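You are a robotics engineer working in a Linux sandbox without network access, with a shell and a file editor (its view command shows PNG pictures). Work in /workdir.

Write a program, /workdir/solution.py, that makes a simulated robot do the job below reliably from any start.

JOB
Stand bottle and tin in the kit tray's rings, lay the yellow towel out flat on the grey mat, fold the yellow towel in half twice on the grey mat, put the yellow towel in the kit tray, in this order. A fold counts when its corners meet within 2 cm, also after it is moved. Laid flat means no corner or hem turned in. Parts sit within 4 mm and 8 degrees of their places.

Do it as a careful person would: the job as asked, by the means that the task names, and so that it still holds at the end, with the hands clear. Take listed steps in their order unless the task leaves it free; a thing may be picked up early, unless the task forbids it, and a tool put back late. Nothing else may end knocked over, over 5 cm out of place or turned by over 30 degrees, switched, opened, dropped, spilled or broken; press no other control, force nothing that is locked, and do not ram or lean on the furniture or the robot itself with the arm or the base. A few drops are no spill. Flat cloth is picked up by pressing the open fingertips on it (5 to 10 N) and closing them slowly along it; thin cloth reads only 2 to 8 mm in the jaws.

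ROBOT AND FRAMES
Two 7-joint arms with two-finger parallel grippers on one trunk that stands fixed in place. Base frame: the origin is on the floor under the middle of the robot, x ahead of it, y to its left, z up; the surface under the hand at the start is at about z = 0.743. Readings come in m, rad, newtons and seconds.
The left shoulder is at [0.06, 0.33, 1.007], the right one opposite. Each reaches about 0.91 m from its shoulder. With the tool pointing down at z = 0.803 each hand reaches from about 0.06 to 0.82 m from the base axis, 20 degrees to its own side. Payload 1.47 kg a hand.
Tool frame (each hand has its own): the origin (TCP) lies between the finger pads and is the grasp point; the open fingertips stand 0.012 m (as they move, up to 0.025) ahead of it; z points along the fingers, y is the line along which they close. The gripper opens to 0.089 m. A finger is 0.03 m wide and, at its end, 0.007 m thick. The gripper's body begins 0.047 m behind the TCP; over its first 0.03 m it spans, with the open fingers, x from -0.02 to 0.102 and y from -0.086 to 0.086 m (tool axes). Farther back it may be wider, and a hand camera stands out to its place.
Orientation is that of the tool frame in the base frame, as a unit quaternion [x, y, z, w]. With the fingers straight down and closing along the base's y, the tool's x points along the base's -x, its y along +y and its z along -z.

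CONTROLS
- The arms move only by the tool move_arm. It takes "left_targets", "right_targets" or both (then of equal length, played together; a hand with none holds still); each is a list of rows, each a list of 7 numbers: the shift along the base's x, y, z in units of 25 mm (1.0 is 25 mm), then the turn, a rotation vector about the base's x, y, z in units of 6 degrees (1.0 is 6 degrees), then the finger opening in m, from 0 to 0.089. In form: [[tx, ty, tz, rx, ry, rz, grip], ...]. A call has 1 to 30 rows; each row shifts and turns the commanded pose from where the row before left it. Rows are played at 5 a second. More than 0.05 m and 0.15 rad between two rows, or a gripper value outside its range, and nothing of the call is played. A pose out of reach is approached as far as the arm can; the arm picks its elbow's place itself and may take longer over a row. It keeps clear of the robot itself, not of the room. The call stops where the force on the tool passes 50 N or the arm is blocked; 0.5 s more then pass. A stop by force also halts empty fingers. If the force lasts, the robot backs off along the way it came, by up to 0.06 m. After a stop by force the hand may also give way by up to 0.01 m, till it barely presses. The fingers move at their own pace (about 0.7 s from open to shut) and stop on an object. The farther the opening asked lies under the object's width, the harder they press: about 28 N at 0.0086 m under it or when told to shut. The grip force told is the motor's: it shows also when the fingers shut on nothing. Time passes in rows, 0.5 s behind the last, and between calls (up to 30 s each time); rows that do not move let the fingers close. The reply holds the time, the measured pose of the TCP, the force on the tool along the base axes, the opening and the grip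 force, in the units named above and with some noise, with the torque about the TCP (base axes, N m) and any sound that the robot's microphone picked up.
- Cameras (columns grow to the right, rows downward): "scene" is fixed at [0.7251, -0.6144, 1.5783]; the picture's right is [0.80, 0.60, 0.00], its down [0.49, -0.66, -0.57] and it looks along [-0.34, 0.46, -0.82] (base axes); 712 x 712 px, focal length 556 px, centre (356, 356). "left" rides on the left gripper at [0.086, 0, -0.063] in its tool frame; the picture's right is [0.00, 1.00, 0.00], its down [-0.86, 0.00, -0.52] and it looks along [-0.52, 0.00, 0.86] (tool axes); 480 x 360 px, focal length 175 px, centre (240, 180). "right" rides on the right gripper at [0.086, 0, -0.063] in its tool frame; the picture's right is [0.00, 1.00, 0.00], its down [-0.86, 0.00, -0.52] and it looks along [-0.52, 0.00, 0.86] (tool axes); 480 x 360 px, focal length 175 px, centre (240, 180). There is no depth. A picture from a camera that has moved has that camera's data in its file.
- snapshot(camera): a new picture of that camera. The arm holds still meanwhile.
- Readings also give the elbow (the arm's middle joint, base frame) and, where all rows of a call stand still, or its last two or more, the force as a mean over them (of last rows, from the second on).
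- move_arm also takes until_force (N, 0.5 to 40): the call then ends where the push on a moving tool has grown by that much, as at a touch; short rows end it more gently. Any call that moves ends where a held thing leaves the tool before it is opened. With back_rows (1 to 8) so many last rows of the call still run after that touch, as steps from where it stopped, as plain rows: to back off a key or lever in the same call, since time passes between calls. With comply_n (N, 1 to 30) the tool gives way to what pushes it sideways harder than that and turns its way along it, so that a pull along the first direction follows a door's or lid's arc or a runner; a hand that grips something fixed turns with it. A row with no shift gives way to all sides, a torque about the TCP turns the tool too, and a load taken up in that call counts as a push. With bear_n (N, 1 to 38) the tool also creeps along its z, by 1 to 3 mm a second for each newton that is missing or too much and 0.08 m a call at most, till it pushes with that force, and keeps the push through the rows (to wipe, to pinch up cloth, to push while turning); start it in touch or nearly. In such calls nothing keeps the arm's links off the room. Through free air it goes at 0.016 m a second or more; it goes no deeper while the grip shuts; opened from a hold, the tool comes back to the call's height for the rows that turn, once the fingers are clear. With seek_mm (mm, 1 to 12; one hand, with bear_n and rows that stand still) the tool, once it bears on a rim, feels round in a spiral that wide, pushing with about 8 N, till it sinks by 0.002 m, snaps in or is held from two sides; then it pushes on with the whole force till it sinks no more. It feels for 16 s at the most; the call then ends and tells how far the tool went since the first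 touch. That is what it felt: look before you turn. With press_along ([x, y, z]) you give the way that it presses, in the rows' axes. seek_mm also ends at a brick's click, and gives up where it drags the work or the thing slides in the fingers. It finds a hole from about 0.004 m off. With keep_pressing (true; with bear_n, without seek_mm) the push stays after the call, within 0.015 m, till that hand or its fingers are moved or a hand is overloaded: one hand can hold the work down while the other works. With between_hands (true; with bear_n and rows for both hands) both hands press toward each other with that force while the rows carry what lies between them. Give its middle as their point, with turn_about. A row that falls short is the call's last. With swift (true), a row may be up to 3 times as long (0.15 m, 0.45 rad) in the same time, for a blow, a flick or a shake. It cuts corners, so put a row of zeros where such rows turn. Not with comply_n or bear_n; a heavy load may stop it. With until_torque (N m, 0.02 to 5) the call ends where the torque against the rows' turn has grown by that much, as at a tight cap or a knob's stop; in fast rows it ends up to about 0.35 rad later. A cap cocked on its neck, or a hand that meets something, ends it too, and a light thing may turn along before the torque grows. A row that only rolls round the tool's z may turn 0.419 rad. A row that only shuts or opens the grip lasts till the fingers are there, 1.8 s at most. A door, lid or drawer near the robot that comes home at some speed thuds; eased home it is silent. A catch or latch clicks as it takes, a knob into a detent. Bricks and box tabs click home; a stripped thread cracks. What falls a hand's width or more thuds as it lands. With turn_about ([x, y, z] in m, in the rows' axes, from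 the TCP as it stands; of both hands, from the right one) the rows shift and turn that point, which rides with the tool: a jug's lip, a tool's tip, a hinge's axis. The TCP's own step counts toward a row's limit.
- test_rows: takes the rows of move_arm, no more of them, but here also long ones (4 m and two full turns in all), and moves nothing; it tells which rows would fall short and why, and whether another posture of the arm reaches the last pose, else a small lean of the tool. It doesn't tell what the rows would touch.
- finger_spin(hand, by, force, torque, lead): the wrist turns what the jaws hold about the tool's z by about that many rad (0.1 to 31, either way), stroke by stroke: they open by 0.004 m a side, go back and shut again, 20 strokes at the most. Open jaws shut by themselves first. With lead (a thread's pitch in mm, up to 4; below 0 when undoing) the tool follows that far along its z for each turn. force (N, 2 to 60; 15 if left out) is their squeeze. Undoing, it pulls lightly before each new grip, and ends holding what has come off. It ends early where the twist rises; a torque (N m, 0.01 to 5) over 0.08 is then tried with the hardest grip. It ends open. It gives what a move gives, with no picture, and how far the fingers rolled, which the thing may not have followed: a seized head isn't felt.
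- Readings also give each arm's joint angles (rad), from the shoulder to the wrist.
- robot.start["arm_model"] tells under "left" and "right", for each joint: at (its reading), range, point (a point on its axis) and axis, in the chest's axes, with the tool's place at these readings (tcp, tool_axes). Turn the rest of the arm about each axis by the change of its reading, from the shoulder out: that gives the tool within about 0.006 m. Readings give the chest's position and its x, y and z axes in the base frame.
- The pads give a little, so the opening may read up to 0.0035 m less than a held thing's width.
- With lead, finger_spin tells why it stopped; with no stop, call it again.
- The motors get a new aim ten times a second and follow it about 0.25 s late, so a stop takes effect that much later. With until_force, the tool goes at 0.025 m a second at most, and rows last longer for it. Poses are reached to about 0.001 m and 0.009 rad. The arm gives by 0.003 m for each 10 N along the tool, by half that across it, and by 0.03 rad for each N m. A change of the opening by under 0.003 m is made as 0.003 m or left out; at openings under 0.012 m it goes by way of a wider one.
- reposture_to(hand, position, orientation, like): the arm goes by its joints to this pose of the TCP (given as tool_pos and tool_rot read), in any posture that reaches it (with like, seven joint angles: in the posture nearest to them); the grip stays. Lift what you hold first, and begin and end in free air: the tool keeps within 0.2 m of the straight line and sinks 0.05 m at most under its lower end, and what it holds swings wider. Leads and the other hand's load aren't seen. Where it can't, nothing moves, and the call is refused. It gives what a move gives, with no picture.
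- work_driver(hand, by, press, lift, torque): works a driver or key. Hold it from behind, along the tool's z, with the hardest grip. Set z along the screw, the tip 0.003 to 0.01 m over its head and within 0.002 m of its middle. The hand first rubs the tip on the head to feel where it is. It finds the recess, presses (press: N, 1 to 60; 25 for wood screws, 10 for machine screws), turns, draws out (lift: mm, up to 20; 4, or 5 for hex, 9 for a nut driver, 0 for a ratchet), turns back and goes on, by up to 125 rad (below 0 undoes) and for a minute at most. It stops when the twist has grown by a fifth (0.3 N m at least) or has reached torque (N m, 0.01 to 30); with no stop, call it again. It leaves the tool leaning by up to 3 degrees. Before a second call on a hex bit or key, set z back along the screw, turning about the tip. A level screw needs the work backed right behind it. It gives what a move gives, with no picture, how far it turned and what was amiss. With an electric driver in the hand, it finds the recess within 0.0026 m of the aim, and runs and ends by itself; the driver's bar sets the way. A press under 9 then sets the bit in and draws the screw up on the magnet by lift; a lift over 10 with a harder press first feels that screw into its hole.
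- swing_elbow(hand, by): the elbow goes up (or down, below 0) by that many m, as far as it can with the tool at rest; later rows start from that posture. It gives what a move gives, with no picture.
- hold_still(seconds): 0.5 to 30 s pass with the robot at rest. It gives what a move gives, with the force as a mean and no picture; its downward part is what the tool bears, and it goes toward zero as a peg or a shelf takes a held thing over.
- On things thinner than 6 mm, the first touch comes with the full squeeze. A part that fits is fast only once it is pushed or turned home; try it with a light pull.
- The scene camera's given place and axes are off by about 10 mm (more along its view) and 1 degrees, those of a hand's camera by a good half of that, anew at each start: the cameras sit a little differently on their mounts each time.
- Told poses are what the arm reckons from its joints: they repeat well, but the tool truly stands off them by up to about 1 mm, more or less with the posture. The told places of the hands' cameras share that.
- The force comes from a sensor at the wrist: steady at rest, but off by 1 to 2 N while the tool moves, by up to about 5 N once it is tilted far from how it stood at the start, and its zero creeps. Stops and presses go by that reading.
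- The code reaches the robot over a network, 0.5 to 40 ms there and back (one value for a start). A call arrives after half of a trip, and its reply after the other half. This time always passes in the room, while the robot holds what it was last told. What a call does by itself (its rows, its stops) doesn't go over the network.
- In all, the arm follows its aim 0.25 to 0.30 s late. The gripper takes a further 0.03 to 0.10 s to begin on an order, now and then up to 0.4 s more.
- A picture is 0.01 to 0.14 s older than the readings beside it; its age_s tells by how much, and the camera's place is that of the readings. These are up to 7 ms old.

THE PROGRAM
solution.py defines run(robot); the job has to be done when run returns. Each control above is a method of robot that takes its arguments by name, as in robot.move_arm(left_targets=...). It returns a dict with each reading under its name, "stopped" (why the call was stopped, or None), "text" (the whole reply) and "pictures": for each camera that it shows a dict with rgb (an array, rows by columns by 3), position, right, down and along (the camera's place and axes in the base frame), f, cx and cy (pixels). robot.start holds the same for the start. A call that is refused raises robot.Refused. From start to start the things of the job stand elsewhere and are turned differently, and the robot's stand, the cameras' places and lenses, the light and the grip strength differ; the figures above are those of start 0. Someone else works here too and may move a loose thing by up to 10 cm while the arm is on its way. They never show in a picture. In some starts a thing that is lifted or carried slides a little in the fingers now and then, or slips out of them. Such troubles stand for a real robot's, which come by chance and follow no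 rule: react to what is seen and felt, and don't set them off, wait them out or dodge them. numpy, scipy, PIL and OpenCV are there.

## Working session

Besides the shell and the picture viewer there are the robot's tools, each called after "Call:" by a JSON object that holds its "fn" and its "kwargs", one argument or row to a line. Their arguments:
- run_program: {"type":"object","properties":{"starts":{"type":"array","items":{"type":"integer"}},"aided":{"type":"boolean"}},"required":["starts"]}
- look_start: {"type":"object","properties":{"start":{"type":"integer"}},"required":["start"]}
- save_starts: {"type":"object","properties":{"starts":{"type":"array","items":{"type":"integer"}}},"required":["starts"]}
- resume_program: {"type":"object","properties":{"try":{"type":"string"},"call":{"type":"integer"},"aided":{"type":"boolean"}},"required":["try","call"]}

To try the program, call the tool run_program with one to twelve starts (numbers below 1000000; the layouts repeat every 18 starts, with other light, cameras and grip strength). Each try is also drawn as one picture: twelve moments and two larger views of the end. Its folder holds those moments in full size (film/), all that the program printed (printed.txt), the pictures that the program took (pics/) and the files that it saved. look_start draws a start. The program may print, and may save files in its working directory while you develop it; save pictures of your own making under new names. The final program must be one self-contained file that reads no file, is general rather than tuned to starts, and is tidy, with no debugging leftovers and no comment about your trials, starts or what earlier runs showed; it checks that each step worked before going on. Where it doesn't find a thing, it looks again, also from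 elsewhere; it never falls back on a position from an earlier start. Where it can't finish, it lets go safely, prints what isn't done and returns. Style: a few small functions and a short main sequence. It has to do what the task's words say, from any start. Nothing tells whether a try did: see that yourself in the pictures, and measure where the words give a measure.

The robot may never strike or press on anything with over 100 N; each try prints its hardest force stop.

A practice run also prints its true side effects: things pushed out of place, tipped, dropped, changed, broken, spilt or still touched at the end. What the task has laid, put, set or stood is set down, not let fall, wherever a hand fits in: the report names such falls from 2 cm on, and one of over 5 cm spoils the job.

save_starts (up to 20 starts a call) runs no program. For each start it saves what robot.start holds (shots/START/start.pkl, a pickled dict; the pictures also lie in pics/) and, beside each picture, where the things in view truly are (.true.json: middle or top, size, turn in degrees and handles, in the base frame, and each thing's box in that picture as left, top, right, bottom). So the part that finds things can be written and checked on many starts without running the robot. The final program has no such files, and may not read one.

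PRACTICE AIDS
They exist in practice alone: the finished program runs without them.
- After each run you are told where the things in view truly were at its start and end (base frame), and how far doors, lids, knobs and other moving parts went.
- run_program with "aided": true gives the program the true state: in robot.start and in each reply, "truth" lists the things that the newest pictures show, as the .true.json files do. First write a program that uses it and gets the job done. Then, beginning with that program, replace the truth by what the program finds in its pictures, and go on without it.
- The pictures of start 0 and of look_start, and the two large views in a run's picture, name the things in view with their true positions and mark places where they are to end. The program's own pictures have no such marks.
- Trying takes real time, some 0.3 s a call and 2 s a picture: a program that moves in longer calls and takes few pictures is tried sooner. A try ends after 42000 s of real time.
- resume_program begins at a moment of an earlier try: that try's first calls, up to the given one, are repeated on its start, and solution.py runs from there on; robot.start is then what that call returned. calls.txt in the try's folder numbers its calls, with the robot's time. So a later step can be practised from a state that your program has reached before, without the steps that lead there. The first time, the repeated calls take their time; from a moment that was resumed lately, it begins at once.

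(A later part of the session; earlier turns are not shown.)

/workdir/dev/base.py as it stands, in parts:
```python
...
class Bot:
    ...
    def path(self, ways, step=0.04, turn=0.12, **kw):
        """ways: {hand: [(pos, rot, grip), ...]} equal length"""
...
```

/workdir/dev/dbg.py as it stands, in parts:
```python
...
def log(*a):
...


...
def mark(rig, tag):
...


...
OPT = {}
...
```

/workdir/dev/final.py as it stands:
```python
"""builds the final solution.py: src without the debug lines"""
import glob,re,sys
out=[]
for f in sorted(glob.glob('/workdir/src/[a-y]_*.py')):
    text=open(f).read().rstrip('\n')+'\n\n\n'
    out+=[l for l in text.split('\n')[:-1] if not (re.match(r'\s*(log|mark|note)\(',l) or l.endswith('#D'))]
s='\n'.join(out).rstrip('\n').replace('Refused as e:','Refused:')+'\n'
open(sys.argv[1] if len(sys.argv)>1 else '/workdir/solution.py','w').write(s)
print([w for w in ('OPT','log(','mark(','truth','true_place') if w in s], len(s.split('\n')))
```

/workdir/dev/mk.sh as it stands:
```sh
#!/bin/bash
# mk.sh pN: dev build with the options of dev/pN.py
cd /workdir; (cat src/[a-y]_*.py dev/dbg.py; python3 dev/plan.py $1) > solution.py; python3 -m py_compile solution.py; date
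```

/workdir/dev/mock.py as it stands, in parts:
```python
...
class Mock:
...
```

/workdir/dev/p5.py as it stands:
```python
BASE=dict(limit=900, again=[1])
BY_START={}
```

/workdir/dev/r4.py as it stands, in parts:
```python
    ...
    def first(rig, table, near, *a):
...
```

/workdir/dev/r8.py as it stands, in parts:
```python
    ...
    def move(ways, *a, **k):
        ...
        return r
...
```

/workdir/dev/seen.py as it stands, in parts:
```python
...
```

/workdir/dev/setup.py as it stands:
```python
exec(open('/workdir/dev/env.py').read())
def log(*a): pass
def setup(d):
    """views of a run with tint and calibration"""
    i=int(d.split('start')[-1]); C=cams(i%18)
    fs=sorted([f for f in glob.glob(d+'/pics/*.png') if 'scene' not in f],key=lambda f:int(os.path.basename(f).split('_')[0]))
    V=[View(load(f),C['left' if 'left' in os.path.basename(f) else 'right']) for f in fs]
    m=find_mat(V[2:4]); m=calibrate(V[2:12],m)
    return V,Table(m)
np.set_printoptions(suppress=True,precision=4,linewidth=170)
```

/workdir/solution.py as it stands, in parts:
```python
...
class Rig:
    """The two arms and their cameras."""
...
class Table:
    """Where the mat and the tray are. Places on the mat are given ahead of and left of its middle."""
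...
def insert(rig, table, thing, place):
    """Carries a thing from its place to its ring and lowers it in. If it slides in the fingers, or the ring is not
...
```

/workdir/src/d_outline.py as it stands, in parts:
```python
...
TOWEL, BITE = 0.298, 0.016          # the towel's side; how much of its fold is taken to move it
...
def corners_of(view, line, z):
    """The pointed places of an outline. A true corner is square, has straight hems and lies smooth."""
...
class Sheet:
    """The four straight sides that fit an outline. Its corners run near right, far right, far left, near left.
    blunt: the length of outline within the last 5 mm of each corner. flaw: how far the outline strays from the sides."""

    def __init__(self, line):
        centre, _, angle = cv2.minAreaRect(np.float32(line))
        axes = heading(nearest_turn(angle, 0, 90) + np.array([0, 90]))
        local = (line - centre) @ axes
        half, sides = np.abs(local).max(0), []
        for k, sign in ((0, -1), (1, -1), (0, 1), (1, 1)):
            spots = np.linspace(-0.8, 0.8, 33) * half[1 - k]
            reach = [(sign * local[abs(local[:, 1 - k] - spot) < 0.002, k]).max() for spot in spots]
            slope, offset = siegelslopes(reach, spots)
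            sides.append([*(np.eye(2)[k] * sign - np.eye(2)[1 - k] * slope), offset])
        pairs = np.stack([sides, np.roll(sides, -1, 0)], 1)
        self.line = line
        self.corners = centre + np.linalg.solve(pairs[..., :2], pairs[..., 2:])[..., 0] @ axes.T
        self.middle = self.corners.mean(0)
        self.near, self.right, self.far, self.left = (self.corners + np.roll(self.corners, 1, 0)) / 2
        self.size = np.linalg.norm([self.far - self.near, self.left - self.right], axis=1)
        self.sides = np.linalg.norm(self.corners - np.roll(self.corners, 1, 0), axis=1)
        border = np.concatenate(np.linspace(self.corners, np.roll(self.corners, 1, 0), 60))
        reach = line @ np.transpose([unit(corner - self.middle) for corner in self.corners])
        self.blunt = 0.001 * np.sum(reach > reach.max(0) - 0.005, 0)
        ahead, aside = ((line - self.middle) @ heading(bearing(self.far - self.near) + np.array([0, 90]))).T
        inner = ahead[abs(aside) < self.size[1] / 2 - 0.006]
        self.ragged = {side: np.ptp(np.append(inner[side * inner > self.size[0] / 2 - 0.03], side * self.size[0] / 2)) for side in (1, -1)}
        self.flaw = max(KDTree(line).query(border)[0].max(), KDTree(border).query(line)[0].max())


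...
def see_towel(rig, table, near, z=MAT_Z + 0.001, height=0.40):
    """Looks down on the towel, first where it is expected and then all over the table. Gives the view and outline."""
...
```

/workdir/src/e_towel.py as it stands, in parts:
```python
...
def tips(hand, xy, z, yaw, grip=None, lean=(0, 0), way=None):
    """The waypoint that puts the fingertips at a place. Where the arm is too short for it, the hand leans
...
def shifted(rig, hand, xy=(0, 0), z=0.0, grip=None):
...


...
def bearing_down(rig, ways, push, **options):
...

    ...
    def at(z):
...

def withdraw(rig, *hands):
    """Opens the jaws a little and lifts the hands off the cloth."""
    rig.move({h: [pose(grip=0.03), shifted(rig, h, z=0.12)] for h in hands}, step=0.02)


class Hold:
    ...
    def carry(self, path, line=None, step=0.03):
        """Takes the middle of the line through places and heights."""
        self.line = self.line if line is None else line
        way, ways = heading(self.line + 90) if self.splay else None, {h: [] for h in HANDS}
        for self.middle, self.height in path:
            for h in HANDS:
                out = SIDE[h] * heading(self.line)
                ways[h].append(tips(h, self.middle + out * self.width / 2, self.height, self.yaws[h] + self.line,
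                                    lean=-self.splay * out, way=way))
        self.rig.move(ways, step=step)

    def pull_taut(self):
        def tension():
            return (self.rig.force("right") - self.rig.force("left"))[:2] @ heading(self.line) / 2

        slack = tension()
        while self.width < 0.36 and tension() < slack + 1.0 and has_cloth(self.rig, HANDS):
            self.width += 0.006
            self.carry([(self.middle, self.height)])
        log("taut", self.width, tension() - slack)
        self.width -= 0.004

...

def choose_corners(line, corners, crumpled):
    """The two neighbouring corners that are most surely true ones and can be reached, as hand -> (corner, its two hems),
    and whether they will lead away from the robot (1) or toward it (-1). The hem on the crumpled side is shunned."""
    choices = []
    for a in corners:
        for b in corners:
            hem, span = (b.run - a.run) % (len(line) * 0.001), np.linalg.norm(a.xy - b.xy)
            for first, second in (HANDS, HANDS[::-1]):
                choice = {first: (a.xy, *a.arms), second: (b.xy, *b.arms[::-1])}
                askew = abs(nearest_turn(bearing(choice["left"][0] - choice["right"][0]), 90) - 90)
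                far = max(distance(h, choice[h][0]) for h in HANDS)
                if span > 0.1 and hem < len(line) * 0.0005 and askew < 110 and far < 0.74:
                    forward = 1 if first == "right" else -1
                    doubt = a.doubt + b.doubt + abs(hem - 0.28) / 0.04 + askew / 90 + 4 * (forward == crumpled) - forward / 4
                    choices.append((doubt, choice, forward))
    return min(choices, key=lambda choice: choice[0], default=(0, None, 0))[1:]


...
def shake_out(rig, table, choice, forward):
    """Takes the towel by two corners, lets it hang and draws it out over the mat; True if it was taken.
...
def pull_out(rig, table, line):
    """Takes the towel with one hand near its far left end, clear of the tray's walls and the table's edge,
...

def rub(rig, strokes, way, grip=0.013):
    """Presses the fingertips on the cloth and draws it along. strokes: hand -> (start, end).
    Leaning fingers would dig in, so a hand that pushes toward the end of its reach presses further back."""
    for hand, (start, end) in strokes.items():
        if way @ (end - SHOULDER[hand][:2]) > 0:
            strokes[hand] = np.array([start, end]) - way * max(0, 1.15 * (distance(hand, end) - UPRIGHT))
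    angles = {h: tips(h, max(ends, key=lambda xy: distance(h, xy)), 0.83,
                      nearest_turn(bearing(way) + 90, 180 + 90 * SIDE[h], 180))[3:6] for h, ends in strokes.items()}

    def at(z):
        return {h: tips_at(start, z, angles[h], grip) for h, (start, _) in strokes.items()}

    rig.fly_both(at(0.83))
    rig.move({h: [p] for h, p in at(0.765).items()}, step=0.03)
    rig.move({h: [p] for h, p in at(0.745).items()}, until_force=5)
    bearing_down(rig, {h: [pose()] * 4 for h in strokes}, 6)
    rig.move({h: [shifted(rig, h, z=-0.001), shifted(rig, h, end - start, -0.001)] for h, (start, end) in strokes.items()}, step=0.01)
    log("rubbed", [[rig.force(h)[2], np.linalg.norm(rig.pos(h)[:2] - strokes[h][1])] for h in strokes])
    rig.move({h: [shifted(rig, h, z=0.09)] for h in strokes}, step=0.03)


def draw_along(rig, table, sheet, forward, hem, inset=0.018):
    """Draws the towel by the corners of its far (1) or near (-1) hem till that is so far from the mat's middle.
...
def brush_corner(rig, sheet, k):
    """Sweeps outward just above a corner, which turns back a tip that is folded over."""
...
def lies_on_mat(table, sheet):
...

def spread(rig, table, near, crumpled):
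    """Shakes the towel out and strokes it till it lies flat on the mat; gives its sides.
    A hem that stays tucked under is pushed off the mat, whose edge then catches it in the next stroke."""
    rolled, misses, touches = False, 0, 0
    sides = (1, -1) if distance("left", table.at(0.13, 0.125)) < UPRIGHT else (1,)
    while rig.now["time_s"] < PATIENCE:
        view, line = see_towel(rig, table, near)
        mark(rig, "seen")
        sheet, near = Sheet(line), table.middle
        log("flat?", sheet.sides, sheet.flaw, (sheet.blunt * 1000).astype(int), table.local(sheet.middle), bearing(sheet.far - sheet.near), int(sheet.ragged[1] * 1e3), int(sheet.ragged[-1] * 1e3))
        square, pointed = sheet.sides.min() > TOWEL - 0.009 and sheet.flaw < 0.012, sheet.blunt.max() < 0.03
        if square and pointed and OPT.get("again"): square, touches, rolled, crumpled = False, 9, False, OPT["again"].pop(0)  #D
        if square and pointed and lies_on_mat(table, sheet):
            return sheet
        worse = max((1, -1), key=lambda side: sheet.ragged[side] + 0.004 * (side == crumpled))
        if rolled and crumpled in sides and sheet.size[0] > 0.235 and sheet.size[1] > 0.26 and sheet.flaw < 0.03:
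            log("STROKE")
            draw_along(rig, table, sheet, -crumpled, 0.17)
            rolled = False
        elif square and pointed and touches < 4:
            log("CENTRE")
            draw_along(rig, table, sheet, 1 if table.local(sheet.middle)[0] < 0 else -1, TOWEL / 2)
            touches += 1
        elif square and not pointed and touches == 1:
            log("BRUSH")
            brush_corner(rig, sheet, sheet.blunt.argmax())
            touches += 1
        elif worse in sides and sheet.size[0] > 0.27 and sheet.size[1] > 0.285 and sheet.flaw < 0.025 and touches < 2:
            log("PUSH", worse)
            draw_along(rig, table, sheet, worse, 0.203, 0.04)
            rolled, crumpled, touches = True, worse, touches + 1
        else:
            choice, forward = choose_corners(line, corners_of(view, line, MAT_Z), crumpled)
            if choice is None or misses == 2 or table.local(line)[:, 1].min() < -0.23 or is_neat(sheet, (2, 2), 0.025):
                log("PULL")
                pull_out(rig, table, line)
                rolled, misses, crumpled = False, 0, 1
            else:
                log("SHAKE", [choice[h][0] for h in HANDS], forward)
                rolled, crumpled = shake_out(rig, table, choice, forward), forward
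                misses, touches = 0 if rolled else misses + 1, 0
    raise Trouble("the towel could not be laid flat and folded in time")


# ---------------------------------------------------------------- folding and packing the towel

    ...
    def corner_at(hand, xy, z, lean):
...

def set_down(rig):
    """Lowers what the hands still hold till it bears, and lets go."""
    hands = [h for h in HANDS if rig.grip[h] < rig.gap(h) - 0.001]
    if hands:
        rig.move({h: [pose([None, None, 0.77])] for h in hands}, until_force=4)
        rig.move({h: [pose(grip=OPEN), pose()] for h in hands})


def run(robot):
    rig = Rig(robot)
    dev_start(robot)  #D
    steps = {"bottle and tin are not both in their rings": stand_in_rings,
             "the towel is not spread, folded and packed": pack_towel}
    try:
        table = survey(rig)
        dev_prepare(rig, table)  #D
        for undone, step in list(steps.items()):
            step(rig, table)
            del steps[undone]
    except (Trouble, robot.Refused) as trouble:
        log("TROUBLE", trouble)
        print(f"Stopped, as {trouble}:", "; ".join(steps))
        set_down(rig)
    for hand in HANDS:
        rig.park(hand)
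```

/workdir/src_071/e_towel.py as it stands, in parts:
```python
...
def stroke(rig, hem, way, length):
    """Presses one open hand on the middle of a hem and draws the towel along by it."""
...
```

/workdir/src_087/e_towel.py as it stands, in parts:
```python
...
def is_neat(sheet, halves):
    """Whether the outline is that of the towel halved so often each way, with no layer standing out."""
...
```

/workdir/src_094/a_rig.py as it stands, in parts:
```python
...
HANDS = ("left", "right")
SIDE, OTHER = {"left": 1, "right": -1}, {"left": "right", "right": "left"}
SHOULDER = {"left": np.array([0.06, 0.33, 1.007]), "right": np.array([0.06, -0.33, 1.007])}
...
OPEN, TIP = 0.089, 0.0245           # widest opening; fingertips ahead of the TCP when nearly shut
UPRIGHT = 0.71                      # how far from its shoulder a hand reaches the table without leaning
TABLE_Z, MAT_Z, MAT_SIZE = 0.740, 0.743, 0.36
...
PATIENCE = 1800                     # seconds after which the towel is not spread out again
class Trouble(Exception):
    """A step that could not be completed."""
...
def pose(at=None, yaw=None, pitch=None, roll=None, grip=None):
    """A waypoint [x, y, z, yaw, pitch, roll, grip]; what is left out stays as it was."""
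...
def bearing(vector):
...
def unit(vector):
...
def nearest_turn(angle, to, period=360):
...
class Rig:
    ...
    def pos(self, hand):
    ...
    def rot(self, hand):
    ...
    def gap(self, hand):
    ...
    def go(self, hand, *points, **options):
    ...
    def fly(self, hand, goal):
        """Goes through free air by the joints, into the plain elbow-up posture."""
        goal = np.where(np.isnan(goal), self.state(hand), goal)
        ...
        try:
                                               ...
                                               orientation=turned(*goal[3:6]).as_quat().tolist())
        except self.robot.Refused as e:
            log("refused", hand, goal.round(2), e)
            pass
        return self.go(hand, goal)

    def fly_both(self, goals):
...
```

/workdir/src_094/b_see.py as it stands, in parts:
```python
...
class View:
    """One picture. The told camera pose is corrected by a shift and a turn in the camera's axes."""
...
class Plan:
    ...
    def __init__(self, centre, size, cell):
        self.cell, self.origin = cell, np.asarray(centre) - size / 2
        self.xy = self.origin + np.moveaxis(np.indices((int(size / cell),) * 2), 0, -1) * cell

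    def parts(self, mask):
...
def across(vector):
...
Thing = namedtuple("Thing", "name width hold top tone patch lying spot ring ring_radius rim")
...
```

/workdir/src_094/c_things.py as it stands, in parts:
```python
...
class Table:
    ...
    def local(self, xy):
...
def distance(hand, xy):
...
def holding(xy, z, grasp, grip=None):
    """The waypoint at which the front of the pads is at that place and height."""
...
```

```bash
cd /workdir; cp -r src src_099; python3 - <<'EOF'
p='src/e_towel.py'; s=open(p).read()
def rep(a,b):
    global s
    assert s.count(a)==1,(s.count(a),a); s=s.replace(a,b)
rep('''def withdraw(rig, *hands):
    """Opens the jaws a little and lifts the hands off the cloth."""
''','''def set_down(rig):
    """Lowers what the hands still hold till it bears, and lets go."""
    hands = [h for h in HANDS if rig.grip[h] < rig.gap(h) - 0.001]
    if hands:
        rig.move({h: [pose([None, None, 0.77])] for h in hands}, until_force=4)
        rig.move({h: [pose(grip=OPEN), pose()] for h in hands})


def withdraw(rig, *hands):
    """Opens the jaws a little and lifts the hands off the cloth; hands that were stopped in the air come down first."""
    if min(rig.pos(h)[2] for h in hands) > 0.81:
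        set_down(rig)
''')
rep('''def set_down(rig):
    """Lowers what the hands still hold till it bears, and lets go."""
    hands = [h for h in HANDS if rig.grip[h] < rig.gap(h) - 0.001]
    if hands:
        rig.move({h: [pose([None, None, 0.77])] for h in hands}, until_force=4)
        rig.move({h: [pose(grip=OPEN), pose()] for h in hands})


def run(robot):''','''def run(robot):''')
rep('''        """Takes the middle of the line through places and heights."""''','''        """Takes the middle of the line through places and heights; True if the hands get there."""''')
rep('''        self.rig.move(ways, step=step)

    def pull_taut''','''        return self.rig.move(ways, step=step)

    def pull_taut''')
rep('''            self.carry([(self.middle, self.height)])
''','''            if not self.carry([(self.middle, self.height)]):
                break
''')
rep('''def choose_corners(line''','''def room_between(places):
    """How far the nearer hand stands beside the arm that reaches past it."""
    near, far = sorted(HANDS, key=lambda h: places[h][0])
    return SIDE[near] * across(unit(places[far] - SHOULDER[far][:2])) @ (places[near] - places[far])


def choose_corners(line''')
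rep('''                askew = abs(nearest_turn(bearing(choice["left"][0] - choice["right"][0]), 90) - 90)
                far = max(distance(h, choice[h][0]) for h in HANDS)
                if span > 0.1 and hem < len(line) * 0.0005 and askew < 110 and far < 0.74:
''','''                places = {h: choice[h][0] for h in HANDS}
                askew = abs(nearest_turn(bearing(places["left"] - places["right"]), 90) - 90)
                handy = askew < 110 and room_between(places) > 0.045 and all(distance(h, places[h]) < 0.74 for h in HANDS)
                if handy and span > 0.1 and hem < len(line) * 0.0005:
''')
rep('''def rub(rig, strokes, way, grip=0.013):''','''def rub(rig, strokes, way):''')
rep('''angles[h], grip) for h, (start, _)''','''angles[h], 0.013) for h, (start, _)''')
a=s.index('def spread('); b=s.index('# ---------------------------------------------------------------- folding and packing')
s=s[:a]+'''def spread(rig, table, near, crumpled):
    """Shakes the towel out and strokes it till it lies flat on the mat; gives its sides.
    A hem that stays tucked under is pushed off the mat, whose edge then catches it in the next stroke."""
    rolled, misses, pushes, brushes = False, 0, 0, 0
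    sides = (1, -1) if distance("left", table.at(0.13, 0.125)) < UPRIGHT else (1,)
    while rig.now["time_s"] < PATIENCE:
        view, line = see_towel(rig, table, near)
        mark(rig, "seen")
        sheet, near = Sheet(line), table.middle
        log("flat?", sheet.sides, sheet.flaw, (sheet.blunt * 1000).astype(int), table.local(sheet.middle), bearing(sheet.far - sheet.near), int(sheet.ragged[1] * 1e3), int(sheet.ragged[-1] * 1e3))
        square = sheet.sides.min() > TOWEL - 0.009 and sheet.flaw < 0.025
        flat = square and sheet.flaw < 0.012 and sheet.blunt.max() < 0.03
        if flat and OPT.get("again"): square, flat, pushes, rolled, crumpled = False, False, 9, False, OPT["again"].pop(0)  #D
        if flat and lies_on_mat(table, sheet):
            return sheet
        worse = max((1, -1), key=lambda side: sheet.ragged[side] + 0.004 * (side == crumpled))
        if rolled and crumpled in sides and all(sheet.size > [0.235, 0.26]) and sheet.flaw < 0.03:
            log("STROKE")
            draw_along(rig, table, sheet, -crumpled, 0.17)
            rolled = False
        elif flat and pushes < 4:
            log("CENTRE")
            draw_along(rig, table, sheet, 1 if table.local(sheet.middle)[0] < 0 else -1, TOWEL / 2)
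            pushes += 1
        elif square and not flat and sheet.blunt.max() > 0.023 and brushes < 2:
            log("BRUSH")
            brush_corner(rig, sheet, sheet.blunt.argmax())
            brushes += 1
        elif not rolled and worse in sides and all(sheet.size > [0.27, 0.285]) and sheet.flaw < 0.025 and pushes < 2:
            log("PUSH", worse)
            draw_along(rig, table, sheet, worse, 0.203, 0.04)
            rolled, crumpled, pushes, brushes = True, worse, pushes + 1, 0
        else:
            choice, forward = choose_corners(line, corners_of(view, line, MAT_Z), crumpled)
            if choice is None or misses == 2 or table.local(line)[:, 1].min() < -0.23 or is_neat(sheet, (2, 2), 0.025):
                log("PULL")
                pull_out(rig, table, line)
                rolled, misses, crumpled = False, 0, 1
            else:
                log("SHAKE", [choice[h][0] for h in HANDS], forward)
                rolled, crumpled = shake_out(rig, table, choice, forward), forward
                misses, pushes, brushes = 0 if rolled else misses + 1, 0, 0
    raise Trouble("the towel could not be laid flat and folded in time")


'''+s[b:]
open(p,'w').write(s)
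EOF
python3 - <<'EOF'
import re,glob,numpy as np
S={"left":np.array([.06,.33]),"right":np.array([.06,-.33])}; SIDE={"left":1,"right":-1}
out=[]
for f in sorted(glob.glob('/workdir/runs/0[89]*_start*/log.txt')):
    for i,m in enumerate(re.findall(r'SHAKE \[\[(\S+) (\S+)\] \[(\S+) (\S+)\]\]',open(f).read())):
        try: v=[float(x) if x not in('.','-.') else 0 for x in m]
        except: continue
        p={"left":np.array(v[:2]),"right":np.array(v[2:])}
        near,far=sorted(p,key=lambda h:p[h][0]); u=p[far]-S[far]; u/=np.linalg.norm(u)
        r=SIDE[near]*np.array([-u[1],u[0]])@(p[near]-p[far])
        if r<0.075: out.append((round(r,3),f[14:25],i,v))
for o in sorted(out): print(o)
EOF
```

```text
(np.float64(0.004), '096_start63', 2, [0.699, 0.1885, 0.4363, 0.2429])
(np.float64(0.011), '096_start63', 1, [0.691, 0.2003, 0.4299, 0.2429])
(np.float64(0.014), '089_start39', 2, [0.4347, -0.2948, 0.7309, -0.2922])
(np.float64(0.018), '094_start60', 5, [0.4564, -0.2687, 0.7405, -0.256])
(np.float64(0.025), '099_start66', 1, [0.4709, -0.1083, 0.7237, -0.0169])
(np.float64(0.04), '099_start67', 3, [0.4369, -0.2405, 0.7093, -0.2458])
(np.float64(0.043), '094_start59', 4, [0.2221, -0.1911, 0.4701, -0.1029])
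(np.float64(0.043), '099_start66', 5, [0.4069, -0.223, 0.6892, -0.2152])
(np.float64(0.047), '099_start66', 2, [0.4485, -0.0773, 0.712, 0.0049])
(np.float64(0.05), '099_start73', 0, [0.4648, 0.2219, 0.299, 0.214])
(np.float64(0.051), '094_start55', 0, [0.4647, 0.2228, 0.298, 0.2147])
(np.float64(0.052), '089_start37', 0, [0.4655, 0.2231, 0.2989, 0.2135])
(np.float64(0.06), '089_start44', 2, [0.3239, -0.2181, 0.6149, -0.2242])
(np.float64(0.064), '099_start68', 0, [0.4407, 0.161, 0.2575, 0.1719])
(np.float64(0.065), '094_start58', 5, [0.3893, -0.1898, 0.6667, -0.1947])
(np.float64(0.067), '089_start45', 0, [0.5532, 0.3398, 0.3526, 0.2688])
(np.float64(0.067), '094_start63', 0, [0.5541, 0.338, 0.3545, 0.2677])
(np.float64(0.071), '094_start61', 0, [0.4595, 0.1984, 0.2967, 0.1774])
(np.float64(0.074), '089_start43', 0, [0.4593, 0.1972, 0.2931, 0.1742])
```

```bash
cd /workdir; python3 - <<'EOF'
p='src/e_towel.py'; s=open(p).read()
def rep(a,b):
    global s
    assert s.count(a)==1,(s.count(a),a); s=s.replace(a,b)
rep('''    """Lowers what the hands still hold till it bears, and lets go."""
    hands = [h for h in HANDS if rig.grip[h] < rig.gap(h) - 0.001]
    if hands:
        rig.move({h: [pose([None, None, 0.77])] for h in hands}, until_force=4)
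        rig.move({h: [pose(grip=OPEN), pose()] for h in hands})
''','''    """Lowers what the hands still hold till it bears."""
    hands = [h for h in HANDS if rig.grip[h] < rig.gap(h) - 0.0005]
    if hands:
        rig.move({h: [pose([None, None, 0.775])] for h in hands}, until_force=4)
''')
rep('''        set_down(rig)
    for hand in HANDS:''','''        set_down(rig)
        rig.move({h: [pose(grip=OPEN), pose()] for h in HANDS})
    for hand in HANDS:''')
open(p,'w').write(s)
EOF
python3 dev/final.py /tmp/f.py; awk 'length>120{print FILENAME": "FNR": "length": "$0}' /tmp/f.py; python3 -m pyflakes /tmp/f.py 2>&1 | head; cat dev/t_mock.py | head -30
```

```text
[] 1215
/tmp/f.py: 180: 123:         self.view, self.finger_ends = View(picture, self), tcp + rot.apply([[0.0125, y, 0.012] for y in (-0.0504, 0.0504)])
/tmp/f.py: 402: 121:     """From above, a lying bottle shows both its red ends. Gives the place to hold it and the way to its cap, or None."""
/tmp/f.py: 432: 121: BOTTLE = Thing("bottle", 0.044, 0.074, 0.092, redness, 150, bottle_lying, (-0.08, -0.03), (0.1455, -0.045), 0.026, 0.779)
/tmp/f.py: 565: 124:     rig.go(hand, pose([None, None, holding(places[0], z, grasp)[2]]), *[holding(xy, z, grasp) for xy in places], step=0.025)
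/tmp/f.py: 632: 123:         off, handy = np.linalg.norm(place - spot), distance("right", place) < 0.69 and abs(table.local(place)).max() < 0.15
/tmp/f.py: 651: 122:     """Lowers the held thing into its ring, and feels round for the opening if it bears on the rim; True if it went in."""
/tmp/f.py: 741: 121:     blunt: the length of outline within the last 5 mm of each corner. flaw: how far the outline strays from the sides."""
/tmp/f.py: 765: 139:         self.ragged = {side: np.ptp(np.append(inner[side * inner > self.size[0] / 2 - 0.03], side * self.size[0] / 2)) for side in (1, -1)}
/tmp/f.py: 923: 121:     """The two neighbouring corners that are most surely true ones and can be reached, as hand -> (corner, its two hems),
/tmp/f.py: 933: 122:                 handy = askew < 110 and room_between(places) > 0.045 and all(distance(h, places[h]) < 0.74 for h in HANDS)
/tmp/f.py: 936: 125:                     doubt = a.doubt + b.doubt + abs(hem - 0.28) / 0.04 + askew / 90 + 4 * (forward == crumpled) - forward / 4
/tmp/f.py: 1029: 134:     rig.move({h: [shifted(rig, h, z=-0.001), shifted(rig, h, end - start, -0.001)] for h, (start, end) in strokes.items()}, step=0.01)
/tmp/f.py: 1039: 126:     rub(rig, {h: (corner - SIDE[h] * 0.024 * along - inset * way, table.at(forward * (hem - inset), SIDE[h] * (half - 0.024)))
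/tmp/f.py: 1100: 123:     """Lifts the flat towel by both ends of its middle line, so that it hangs doubled, and lays it down beside the tray."""
/tmp/f.py: 1125: 130:         return tips(hand, xy + back * inward, z + up, bearing(way) + 180 * (hand == "right"), opening, lean * inward, across(way))
/tmp/f.py: 1143: 121:     bearing_down(rig, {"left": [corner_at("left", corner, rig.pos("left")[2] - TIP - 0.001, 20)]}, 4, step=0.015, turn=4)
python3.13: No module named pyflakes
import sys,os; sys.path.insert(0,'/workdir/dev'); os.chdir('/tmp')
from mock import *
exec(open('/workdir/solution.py').read())
def log(*a): print(*[fmt(x) for x in a])
OPT.update(BASE); OPT['limit']=1e9
for i,mat in ((0,(.395,-.095)),(3,(.595,-.145)),(9,(.495,.055)),(2,(.545,.005)),(13,(.595,-.095))):
    m=Mock(i,mat); rig=Rig(m); T=Table(np.array([*mat,0.])); T.tray=np.array([mat[0]-.047,mat[1]-.318,0]); T.obstacles=np.array([[9.,9]])
    worst=[]
    old=m.move_arm
    def mv(**k):
        o=old(**k)
        for h in HANDS:
            x,y,z=m.p[h]-m.r[h].apply([0,0,.247])-SHOULDER[h]; worst.append(np.hypot(np.hypot(x,y)-.076,z))
        return o
    m.move_arm=mv
    def chk(n): print('   ##',i,n,round(max(worst),3)); worst.clear()
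    for hand,th,top in (('right',BOTTLE,heading(30)),('left',BOTTLE,heading(200)),('right',TIN,heading(-90))):
        holds=lambda *a:True
        stand_up(rig,T,hand,th,T.at(-.05,0),top); chk('stand'+hand+th.name); rig.park(hand)
    m.poly=(np.array([0,0]),np.array([.149,.149])); v,line=see_towel(rig,T,T.middle); sh=Sheet(line); worst.clear()
    for f in (1,-1):
        ch,fw=choose_corners(line,corners_of(v,line,MAT_Z),-f); shake_out(rig,T,ch,fw); chk(f'shake{fw}')
        m.poly=(np.array([f*.055,0]),np.array([.13,.149])); s2=Sheet(see_towel(rig,T,T.middle)[1]); worst.clear(); draw_along(rig,T,s2,-f,.17); chk('stroke')
        m.poly=(np.array([0,0]),np.array([.149,.149]))
    for k in range(4):
        brush_corner(rig,sh,k); draw_along(rig,T,sh,1 if k%2 else -1,.203,.04); chk(f'corner{k}'); rig.park('left'); rig.park('right')
    pull_out(rig,T,line); chk('pull')
    for c in ((-.047,-.318),(-.04,-.04)):
        m.poly=(np.array(c),np.array([.075,.075])); pull_out(rig,T,see_towel(rig,T,T.at(*c))[1]); chk('pull2')
    m.poly=(np.array([0,0]),np.array([.149,.149]))
```

```bash
cd /workdir; python3 - <<'EOF'
import glob
F={p:open(p).read() for p in glob.glob('src/*.py')}
def rep(a,b):
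    hit=[p for p in F if a in F[p]]
    assert len(hit)==1 and F[hit[0]].count(a)==1,(hit,a); F[hit[0]]=F[hit[0]].replace(a,b)
rep('''        self.view, self.finger_ends = View(picture, self), tcp + rot.apply([[0.0125, y, 0.012] for y in (-0.0504, 0.0504)])
''','''        self.view = View(picture, self)
        self.finger_ends = tcp + rot.apply([[0.0125, y, 0.012] for y in (-0.0504, 0.0504)])
''')
rep('''"""From above, a lying bottle shows both its red ends. Gives the place to hold it and the way to its cap, or None."""''',
    '''"""From above, a lying bottle shows both red ends. Gives the place to hold it and the way to its cap, or None."""''')
rep('''BOTTLE = Thing("bottle", 0.044, 0.074, 0.092, redness, 150, bottle_lying, (-0.08, -0.03), (0.1455, -0.045), 0.026, 0.779)
TIN = Thing("tin", 0.055, 0.030, 0.039, blueness, 900, tin_lying, (0.09, 0.03), (0.1455, 0.055), 0.0325, 0.756)''',
'''BOTTLE = Thing("bottle", width=0.044, hold=0.074, top=0.092, tone=redness, patch=150, lying=bottle_lying,
               spot=(-0.08, -0.03), ring=(0.1455, -0.045), ring_radius=0.026, rim=0.779)
TIN = Thing("tin", width=0.055, hold=0.030, top=0.039, tone=blueness, patch=900, lying=tin_lying,
            spot=(0.09, 0.03), ring=(0.1455, 0.055), ring_radius=0.0325, rim=0.756)''')
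rep('''    rig.go(hand, pose([None, None, holding(places[0], z, grasp)[2]]), *[holding(xy, z, grasp) for xy in places], step=0.025)
''','''    path = [holding(xy, z, grasp) for xy in places]
    rig.go(hand, pose([None, None, path[0][2]]), *path, step=0.025)
''')
rep('''        off, handy = np.linalg.norm(place - spot), distance("right", place) < 0.69 and abs(table.local(place)).max() < 0.15
''','''        off = np.linalg.norm(place - spot)
        handy = distance("right", place) < 0.69 and abs(table.local(place)).max() < 0.15
''')
rep('''"""Lowers the held thing into its ring, and feels round for the opening if it bears on the rim; True if it went in."""''',
    '''"""Lowers the held thing into its ring, feeling round for the opening if it bears on the rim; True if it is in."""''')
rep('''    """The four straight sides that fit an outline. Its corners run near right, far right, far left, near left.
    blunt: the length of outline within the last 5 mm of each corner. flaw: how far the outline strays from the sides."""''',
'''    """The four straight sides that fit an outline. Its corners run near right, far right, far left, near left.
    blunt: the length of outline within the last 5 mm of each corner. ragged: how uneven the far (1) and the near (-1)
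    hem are. flaw: how far the outline strays from the sides."""''')
rep('''        inner = ahead[abs(aside) < self.size[1] / 2 - 0.006]
        self.ragged = {side: np.ptp(np.append(inner[side * inner > self.size[0] / 2 - 0.03], side * self.size[0] / 2)) for side in (1, -1)}
''','''        inner, end = ahead[abs(aside) < self.size[1] / 2 - 0.006], self.size[0] / 2
        self.ragged = {side: np.ptp(np.append(inner[side * inner > end - 0.03], side * end)) for side in (1, -1)}
''')
rep('''    """The two neighbouring corners that are most surely true ones and can be reached, as hand -> (corner, its two hems),
    and whether they will lead away from the robot (1) or toward it (-1). The hem on the crumpled side is shunned."""''',
'''    """The two neighbouring corners in reach that are most surely true ones, as hand -> (corner, its two hems),
    and whether they will lead away from the robot (1) or toward it (-1). The hem on the crumpled side is shunned."""''')
rep('''                handy = askew < 110 and room_between(places) > 0.045 and all(distance(h, places[h]) < 0.74 for h in HANDS)
                if handy and span > 0.1 and hem < len(line) * 0.0005:
                    forward = 1 if first == "right" else -1
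                    doubt = a.doubt + b.doubt + abs(hem - 0.28) / 0.04 + askew / 90 + 4 * (forward == crumpled) - forward / 4
                    choices.append((doubt, choice, forward))
''','''                reached = room_between(places) > 0.045 and all(distance(h, places[h]) < 0.74 for h in HANDS)
                if reached and askew < 110 and span > 0.1 and hem < len(line) * 0.0005:
                    forward = 1 if first == "right" else -1
                    doubt = a.doubt + b.doubt + abs(hem - 0.28) / 0.04 + askew / 90
                    choices.append((doubt + 4 * (forward == crumpled) - forward / 4, choice, forward))
''')
rep('''    rig.move({h: [shifted(rig, h, z=-0.001), shifted(rig, h, end - start, -0.001)] for h, (start, end) in strokes.items()}, step=0.01)
''','''    rig.move({h: [shifted(rig, h, z=-0.001), shifted(rig, h, end - start, -0.001)]
              for h, (start, end) in strokes.items()}, step=0.01)
''')
rep('''    rub(rig, {h: (corner - SIDE[h] * 0.024 * along - inset * way, table.at(forward * (hem - inset), SIDE[h] * (half - 0.024)))
              for h, corner in zip(HANDS, (left, right))}, way)
''','''    rub(rig, {h: (corner - SIDE[h] * 0.024 * along - inset * way,
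                  table.at(forward * (hem - inset), SIDE[h] * (half - 0.024)))
              for h, corner in zip(HANDS, (left, right))}, way)
''')
rep('''"""Lifts the flat towel by both ends of its middle line, so that it hangs doubled, and lays it down beside the tray."""''',
    '''"""Lifts the flat towel by both ends of its middle line, so that it hangs doubled, and lays it on the mat."""''')
rep('''        return tips(hand, xy + back * inward, z + up, bearing(way) + 180 * (hand == "right"), opening, lean * inward, across(way))
''','''        yaw = bearing(way) + 180 * (hand == "right")
        return tips(hand, xy + back * inward, z + up, yaw, opening, lean * inward, across(way))
''')
rep('''    bearing_down(rig, {"left": [corner_at("left", corner, rig.pos("left")[2] - TIP - 0.001, 20)]}, 4, step=0.015, turn=4)
''','''    tipped = corner_at("left", corner, rig.pos("left")[2] - TIP - 0.001, 20)
    bearing_down(rig, {"left": [tipped]}, 4, step=0.015, turn=4)
''')
rep('''        except self.robot.Refused as e:
            log("refused", hand, goal.round(2), e)
            pass
        return self.go(hand, goal)
''','''        except self.robot.Refused as e:
            log("refused", hand, goal.round(2), e)
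            pass                    # the rows below take the hand there instead
        return self.go(hand, goal)
''')
for p,s in F.items(): open(p,'w').write(s)
EOF
python3 dev/final.py /tmp/f.py; awk 'length>120{print FILENAME": "FNR": "length": "$0}' /tmp/f.py
python3 - <<'EOF'
import ast,re,collections
src=open('/tmp/f.py').read(); t=ast.parse(src)
names=collections.Counter(re.findall(r'\w+',src))
for n in ast.walk(t):
    if isinstance(n,(ast.FunctionDef,ast.ClassDef)) and names[n.name]<2: print('unused def',n.name)
    if isinstance(n,ast.FunctionDef):
        st={x.id for x in ast.walk(n) if isinstance(x,ast.Name) and isinstance(x.ctx,ast.Store)}|{a.arg for a in n.args.args}
        ld={x.id for x in ast.walk(n) if isinstance(x,ast.Name) and isinstance(x.ctx,ast.Load)}
        if st-ld-{'_','self'}: print(n.name,'unused',st-ld-{'_','self'})
    if isinstance(n,ast.Attribute) and isinstance(n.ctx,ast.Store) and len(re.findall(r'\.'+n.attr+r'\b',src))<2: print('attr',n.attr)
for n in t.body:
    if isinstance(n,ast.Assign):
        for x in ast.walk(n):
            if isinstance(x,ast.Name) and isinstance(x.ctx,ast.Store) and names[x.id]<2: print('const',x.id)
print(len(re.findall(r'\.line\b',src)), re.findall(r'\w+\.line\b',src))
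EOF
```

```text
[] 1225
bottle_lying unused {'place'}
tin_lying unused {'table'}
attr cell
9 ['self.line', 'self.line', 'self.line', 'self.line', 'self.line', 'self.line', 'self.line', 'self.line', 'self.line']
```

```bash
cd /workdir; python3 - <<'EOF'
import glob
F={p:open(p).read() for p in glob.glob('src/*.py')}
def rep(a,b):
    hit=[p for p in F if a in F[p]]
    assert len(hit)==1 and F[hit[0]].count(a)==1,(hit,a); F[hit[0]]=F[hit[0]].replace(a,b)
rep('''        self.cell, self.origin = cell, np.asarray(centre) - size / 2
        self.xy = self.origin + np.moveaxis(np.indices((int(size / cell),) * 2), 0, -1) * cell
''','''        self.xy = np.asarray(centre) - size / 2 + np.moveaxis(np.indices((int(size / cell),) * 2), 0, -1) * cell
''')
rep('''        self.line = line
        self.corners''','''        self.corners''')
for p,s in F.items(): open(p,'w').write(s)
EOF
grep -n "\.origin\|\.cell\b" src/*.py dev/seen.py dev/setup.py dev/mock.py; echo 'BASE=dict(limit=900)
BY_START={}' > dev/p5.py; dev/mk.sh p5; python3 dev/t_mock.py 2>&1 | grep -v "^pinch\|^rubbed\|^taut\|^gaps\|^again\|^short\|tipped\|gripped\|lowered" | awk '{printf "%s; ", $0}' | cut -c1-3000; sed -n 30,60p dev/t_mock.py
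```

```text
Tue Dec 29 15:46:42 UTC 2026
   ## 0 standrightbottle 0.423;    ## 0 standleftbottle 0.488;    ## 0 standrighttin 0.454;    ## 0 shake1 0.546;    ## 0 stroke 0.454;    ## 0 shake-1 0.527;    ## 0 stroke 0.506;    ## 0 corner0 0.535;    ## 0 corner1 0.515;    ## 0 corner2 0.544;    ## 0 corner3 0.515;    ## 0 pull 0.59;    ## 0 pull2 0.606;    ## 0 pull2 0.484;    ## 0 f1 0.454;    ## 0 f2 0.502; nip .003 [.3485 -.182 .7664];    ## 0 drag 0.485;    ## 3 standrightbottle 0.558;    ## 3 standleftbottle 0.636;    ## 3 standrighttin 0.526;    ## 3 shake-1 0.63;    ## 3 stroke 0.526;    ## 3 shake-1 0.63;    ## 3 stroke 0.622;    ## 3 corner0 0.646;    ## 3 corner1 0.623;    ## 3 corner2 0.647;    ## 3 corner3 0.623;    ## 3 pull 0.647;    ## 3 pull2 0.647;    ## 3 pull2 0.604;    ## 3 f1 0.597;    ## 3 f2 0.629; nip .003 [.5485 -.2318 .7664];    ## 3 drag 0.609;    ## 9 standrightbottle 0.581;    ## 9 standleftbottle 0.454;    ## 9 standrighttin 0.501;    ## 9 shake1 0.605;    ## 9 stroke 0.454;    ## 9 shake-1 0.583;    ## 9 stroke 0.575;    ## 9 corner0 0.575;    ## 9 corner1 0.584;    ## 9 corner2 0.61;    ## 9 corner3 0.584;    ## 9 pull 0.61;    ## 9 pull2 0.615;    ## 9 pull2 0.617;    ## 9 f1 0.47;    ## 9 f2 0.629; nip .003 [.4475 -.0317 .7664];    ## 9 drag 0.433;    ## 2 standrightbottle 0.588;    ## 2 standleftbottle 0.504;    ## 2 standrighttin 0.515;    ## 2 shake1 0.627;    ## 2 stroke 0.454;    ## 2 shake-1 0.606;    ## 2 stroke 0.603;    ## 2 corner0 0.625;    ## 2 corner1 0.613;    ## 2 corner2 0.637;    ## 2 corner3 0.613;    ## 2 pull 0.637;    ## 2 pull2 0.622;    ## 2 pull2 0.624;    ## 2 f1 0.494;    ## 2 f2 0.629; nip .003 [.4985 -.082 .7664];    ## 2 drag 0.487;    ## 13 standrightbottle 0.578;    ## 13 standleftbottle 0.602;    ## 13 standrighttin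 0.527;    ## 13 shake1 0.638;    ## 13 stroke 0.498;    ## 13 shake-1 0.63;    ## 13 stroke 0.63;    ## 13 corner0 0.654;    ## 13 corner1 0.63;    ## 13 corner2 0.653;    ## 13 corner3 0.63;    ## 13 pull 0.653;    ## 13 pull2 0.658;    ## 13 pull2 0.62;    ## 13 f1 0.574;    ## 13 f2 0.628; nip .003 [.548 -.1819 .7664];    ## 13 drag 0.577; 
    m.poly=(np.array([0,0]),np.array([.149,.149]))
    fold_across(rig,T,sh); chk('f1')
    m.poly=(np.array([-.047,0]),np.array([.075,.149])); sh=Sheet(see_towel(rig,T,T.middle)[1]); worst.clear(); hc=has_cloth; has_cloth=lambda *a:True
    fold_along(rig,T,sh); chk('f2')
    m.poly=(np.array([-.047,-.025]),np.array([.075,.075])); sh=Sheet(see_towel(rig,T,T.middle)[1]); worst.clear(); locate_tray=lambda *a:None
    drag_to_tray(rig,T,sh); chk('drag'); has_cloth=hc; set_down(rig)
```

```bash
cd /workdir; cat > /tmp/t2.py <<'EOF'
import sys,os; sys.path.insert(0,'/workdir/dev'); os.chdir('/tmp')
from mock import *
exec(open('/workdir/solution.py').read())
mat=(.495,.055)
m=Mock(9,mat); rig=Rig(m); T=Table(np.array([*mat,0.])); T.tray=np.array([mat[0]-.047,mat[1]-.318,0]); T.obstacles=np.array([[9.,9]])
m.poly=(np.array([0,0]),np.array([.149,.149])); print(spread(rig,T,T.middle,0).sides)
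calls=[]
for n in 'draw_along brush_corner pull_out shake_out'.split():
    def w(f,n):
        def g(*a):
            calls.append(n); r=f(*a)
            if len(calls)>5: m.poly=(np.array([0,0]),np.array([.149,.149]))
            return r
        return g
    globals()[n]=w(globals()[n],n)
for poly in ((np.array([0.007,0]),np.array([.142,.149])),(np.array([0.05,0]),np.array([.149,.149]))):
    m.poly=poly; calls.clear(); spread(rig,T,T.middle,1); print(calls)
rig.go('left',pose([.5,.2,1.0],grip=0)); rig.go('right',pose([.5,-.2,1.0],grip=0)); withdraw(rig,*HANDS); print(rig.pos('left'))
EOF
python3 dev/final.py; python3 /tmp/t2.py; cp solution.py sol_100.py; cp -r src src_100
```

```text
[] 1223
[0.29764447 0.298      0.29758054 0.29800001]
['draw_along', 'draw_along', 'draw_along', 'draw_along', 'shake_out', 'draw_along']
['draw_along', 'draw_along', 'draw_along', 'draw_along', 'shake_out', 'draw_along']
[0.5   0.2   0.895]
```

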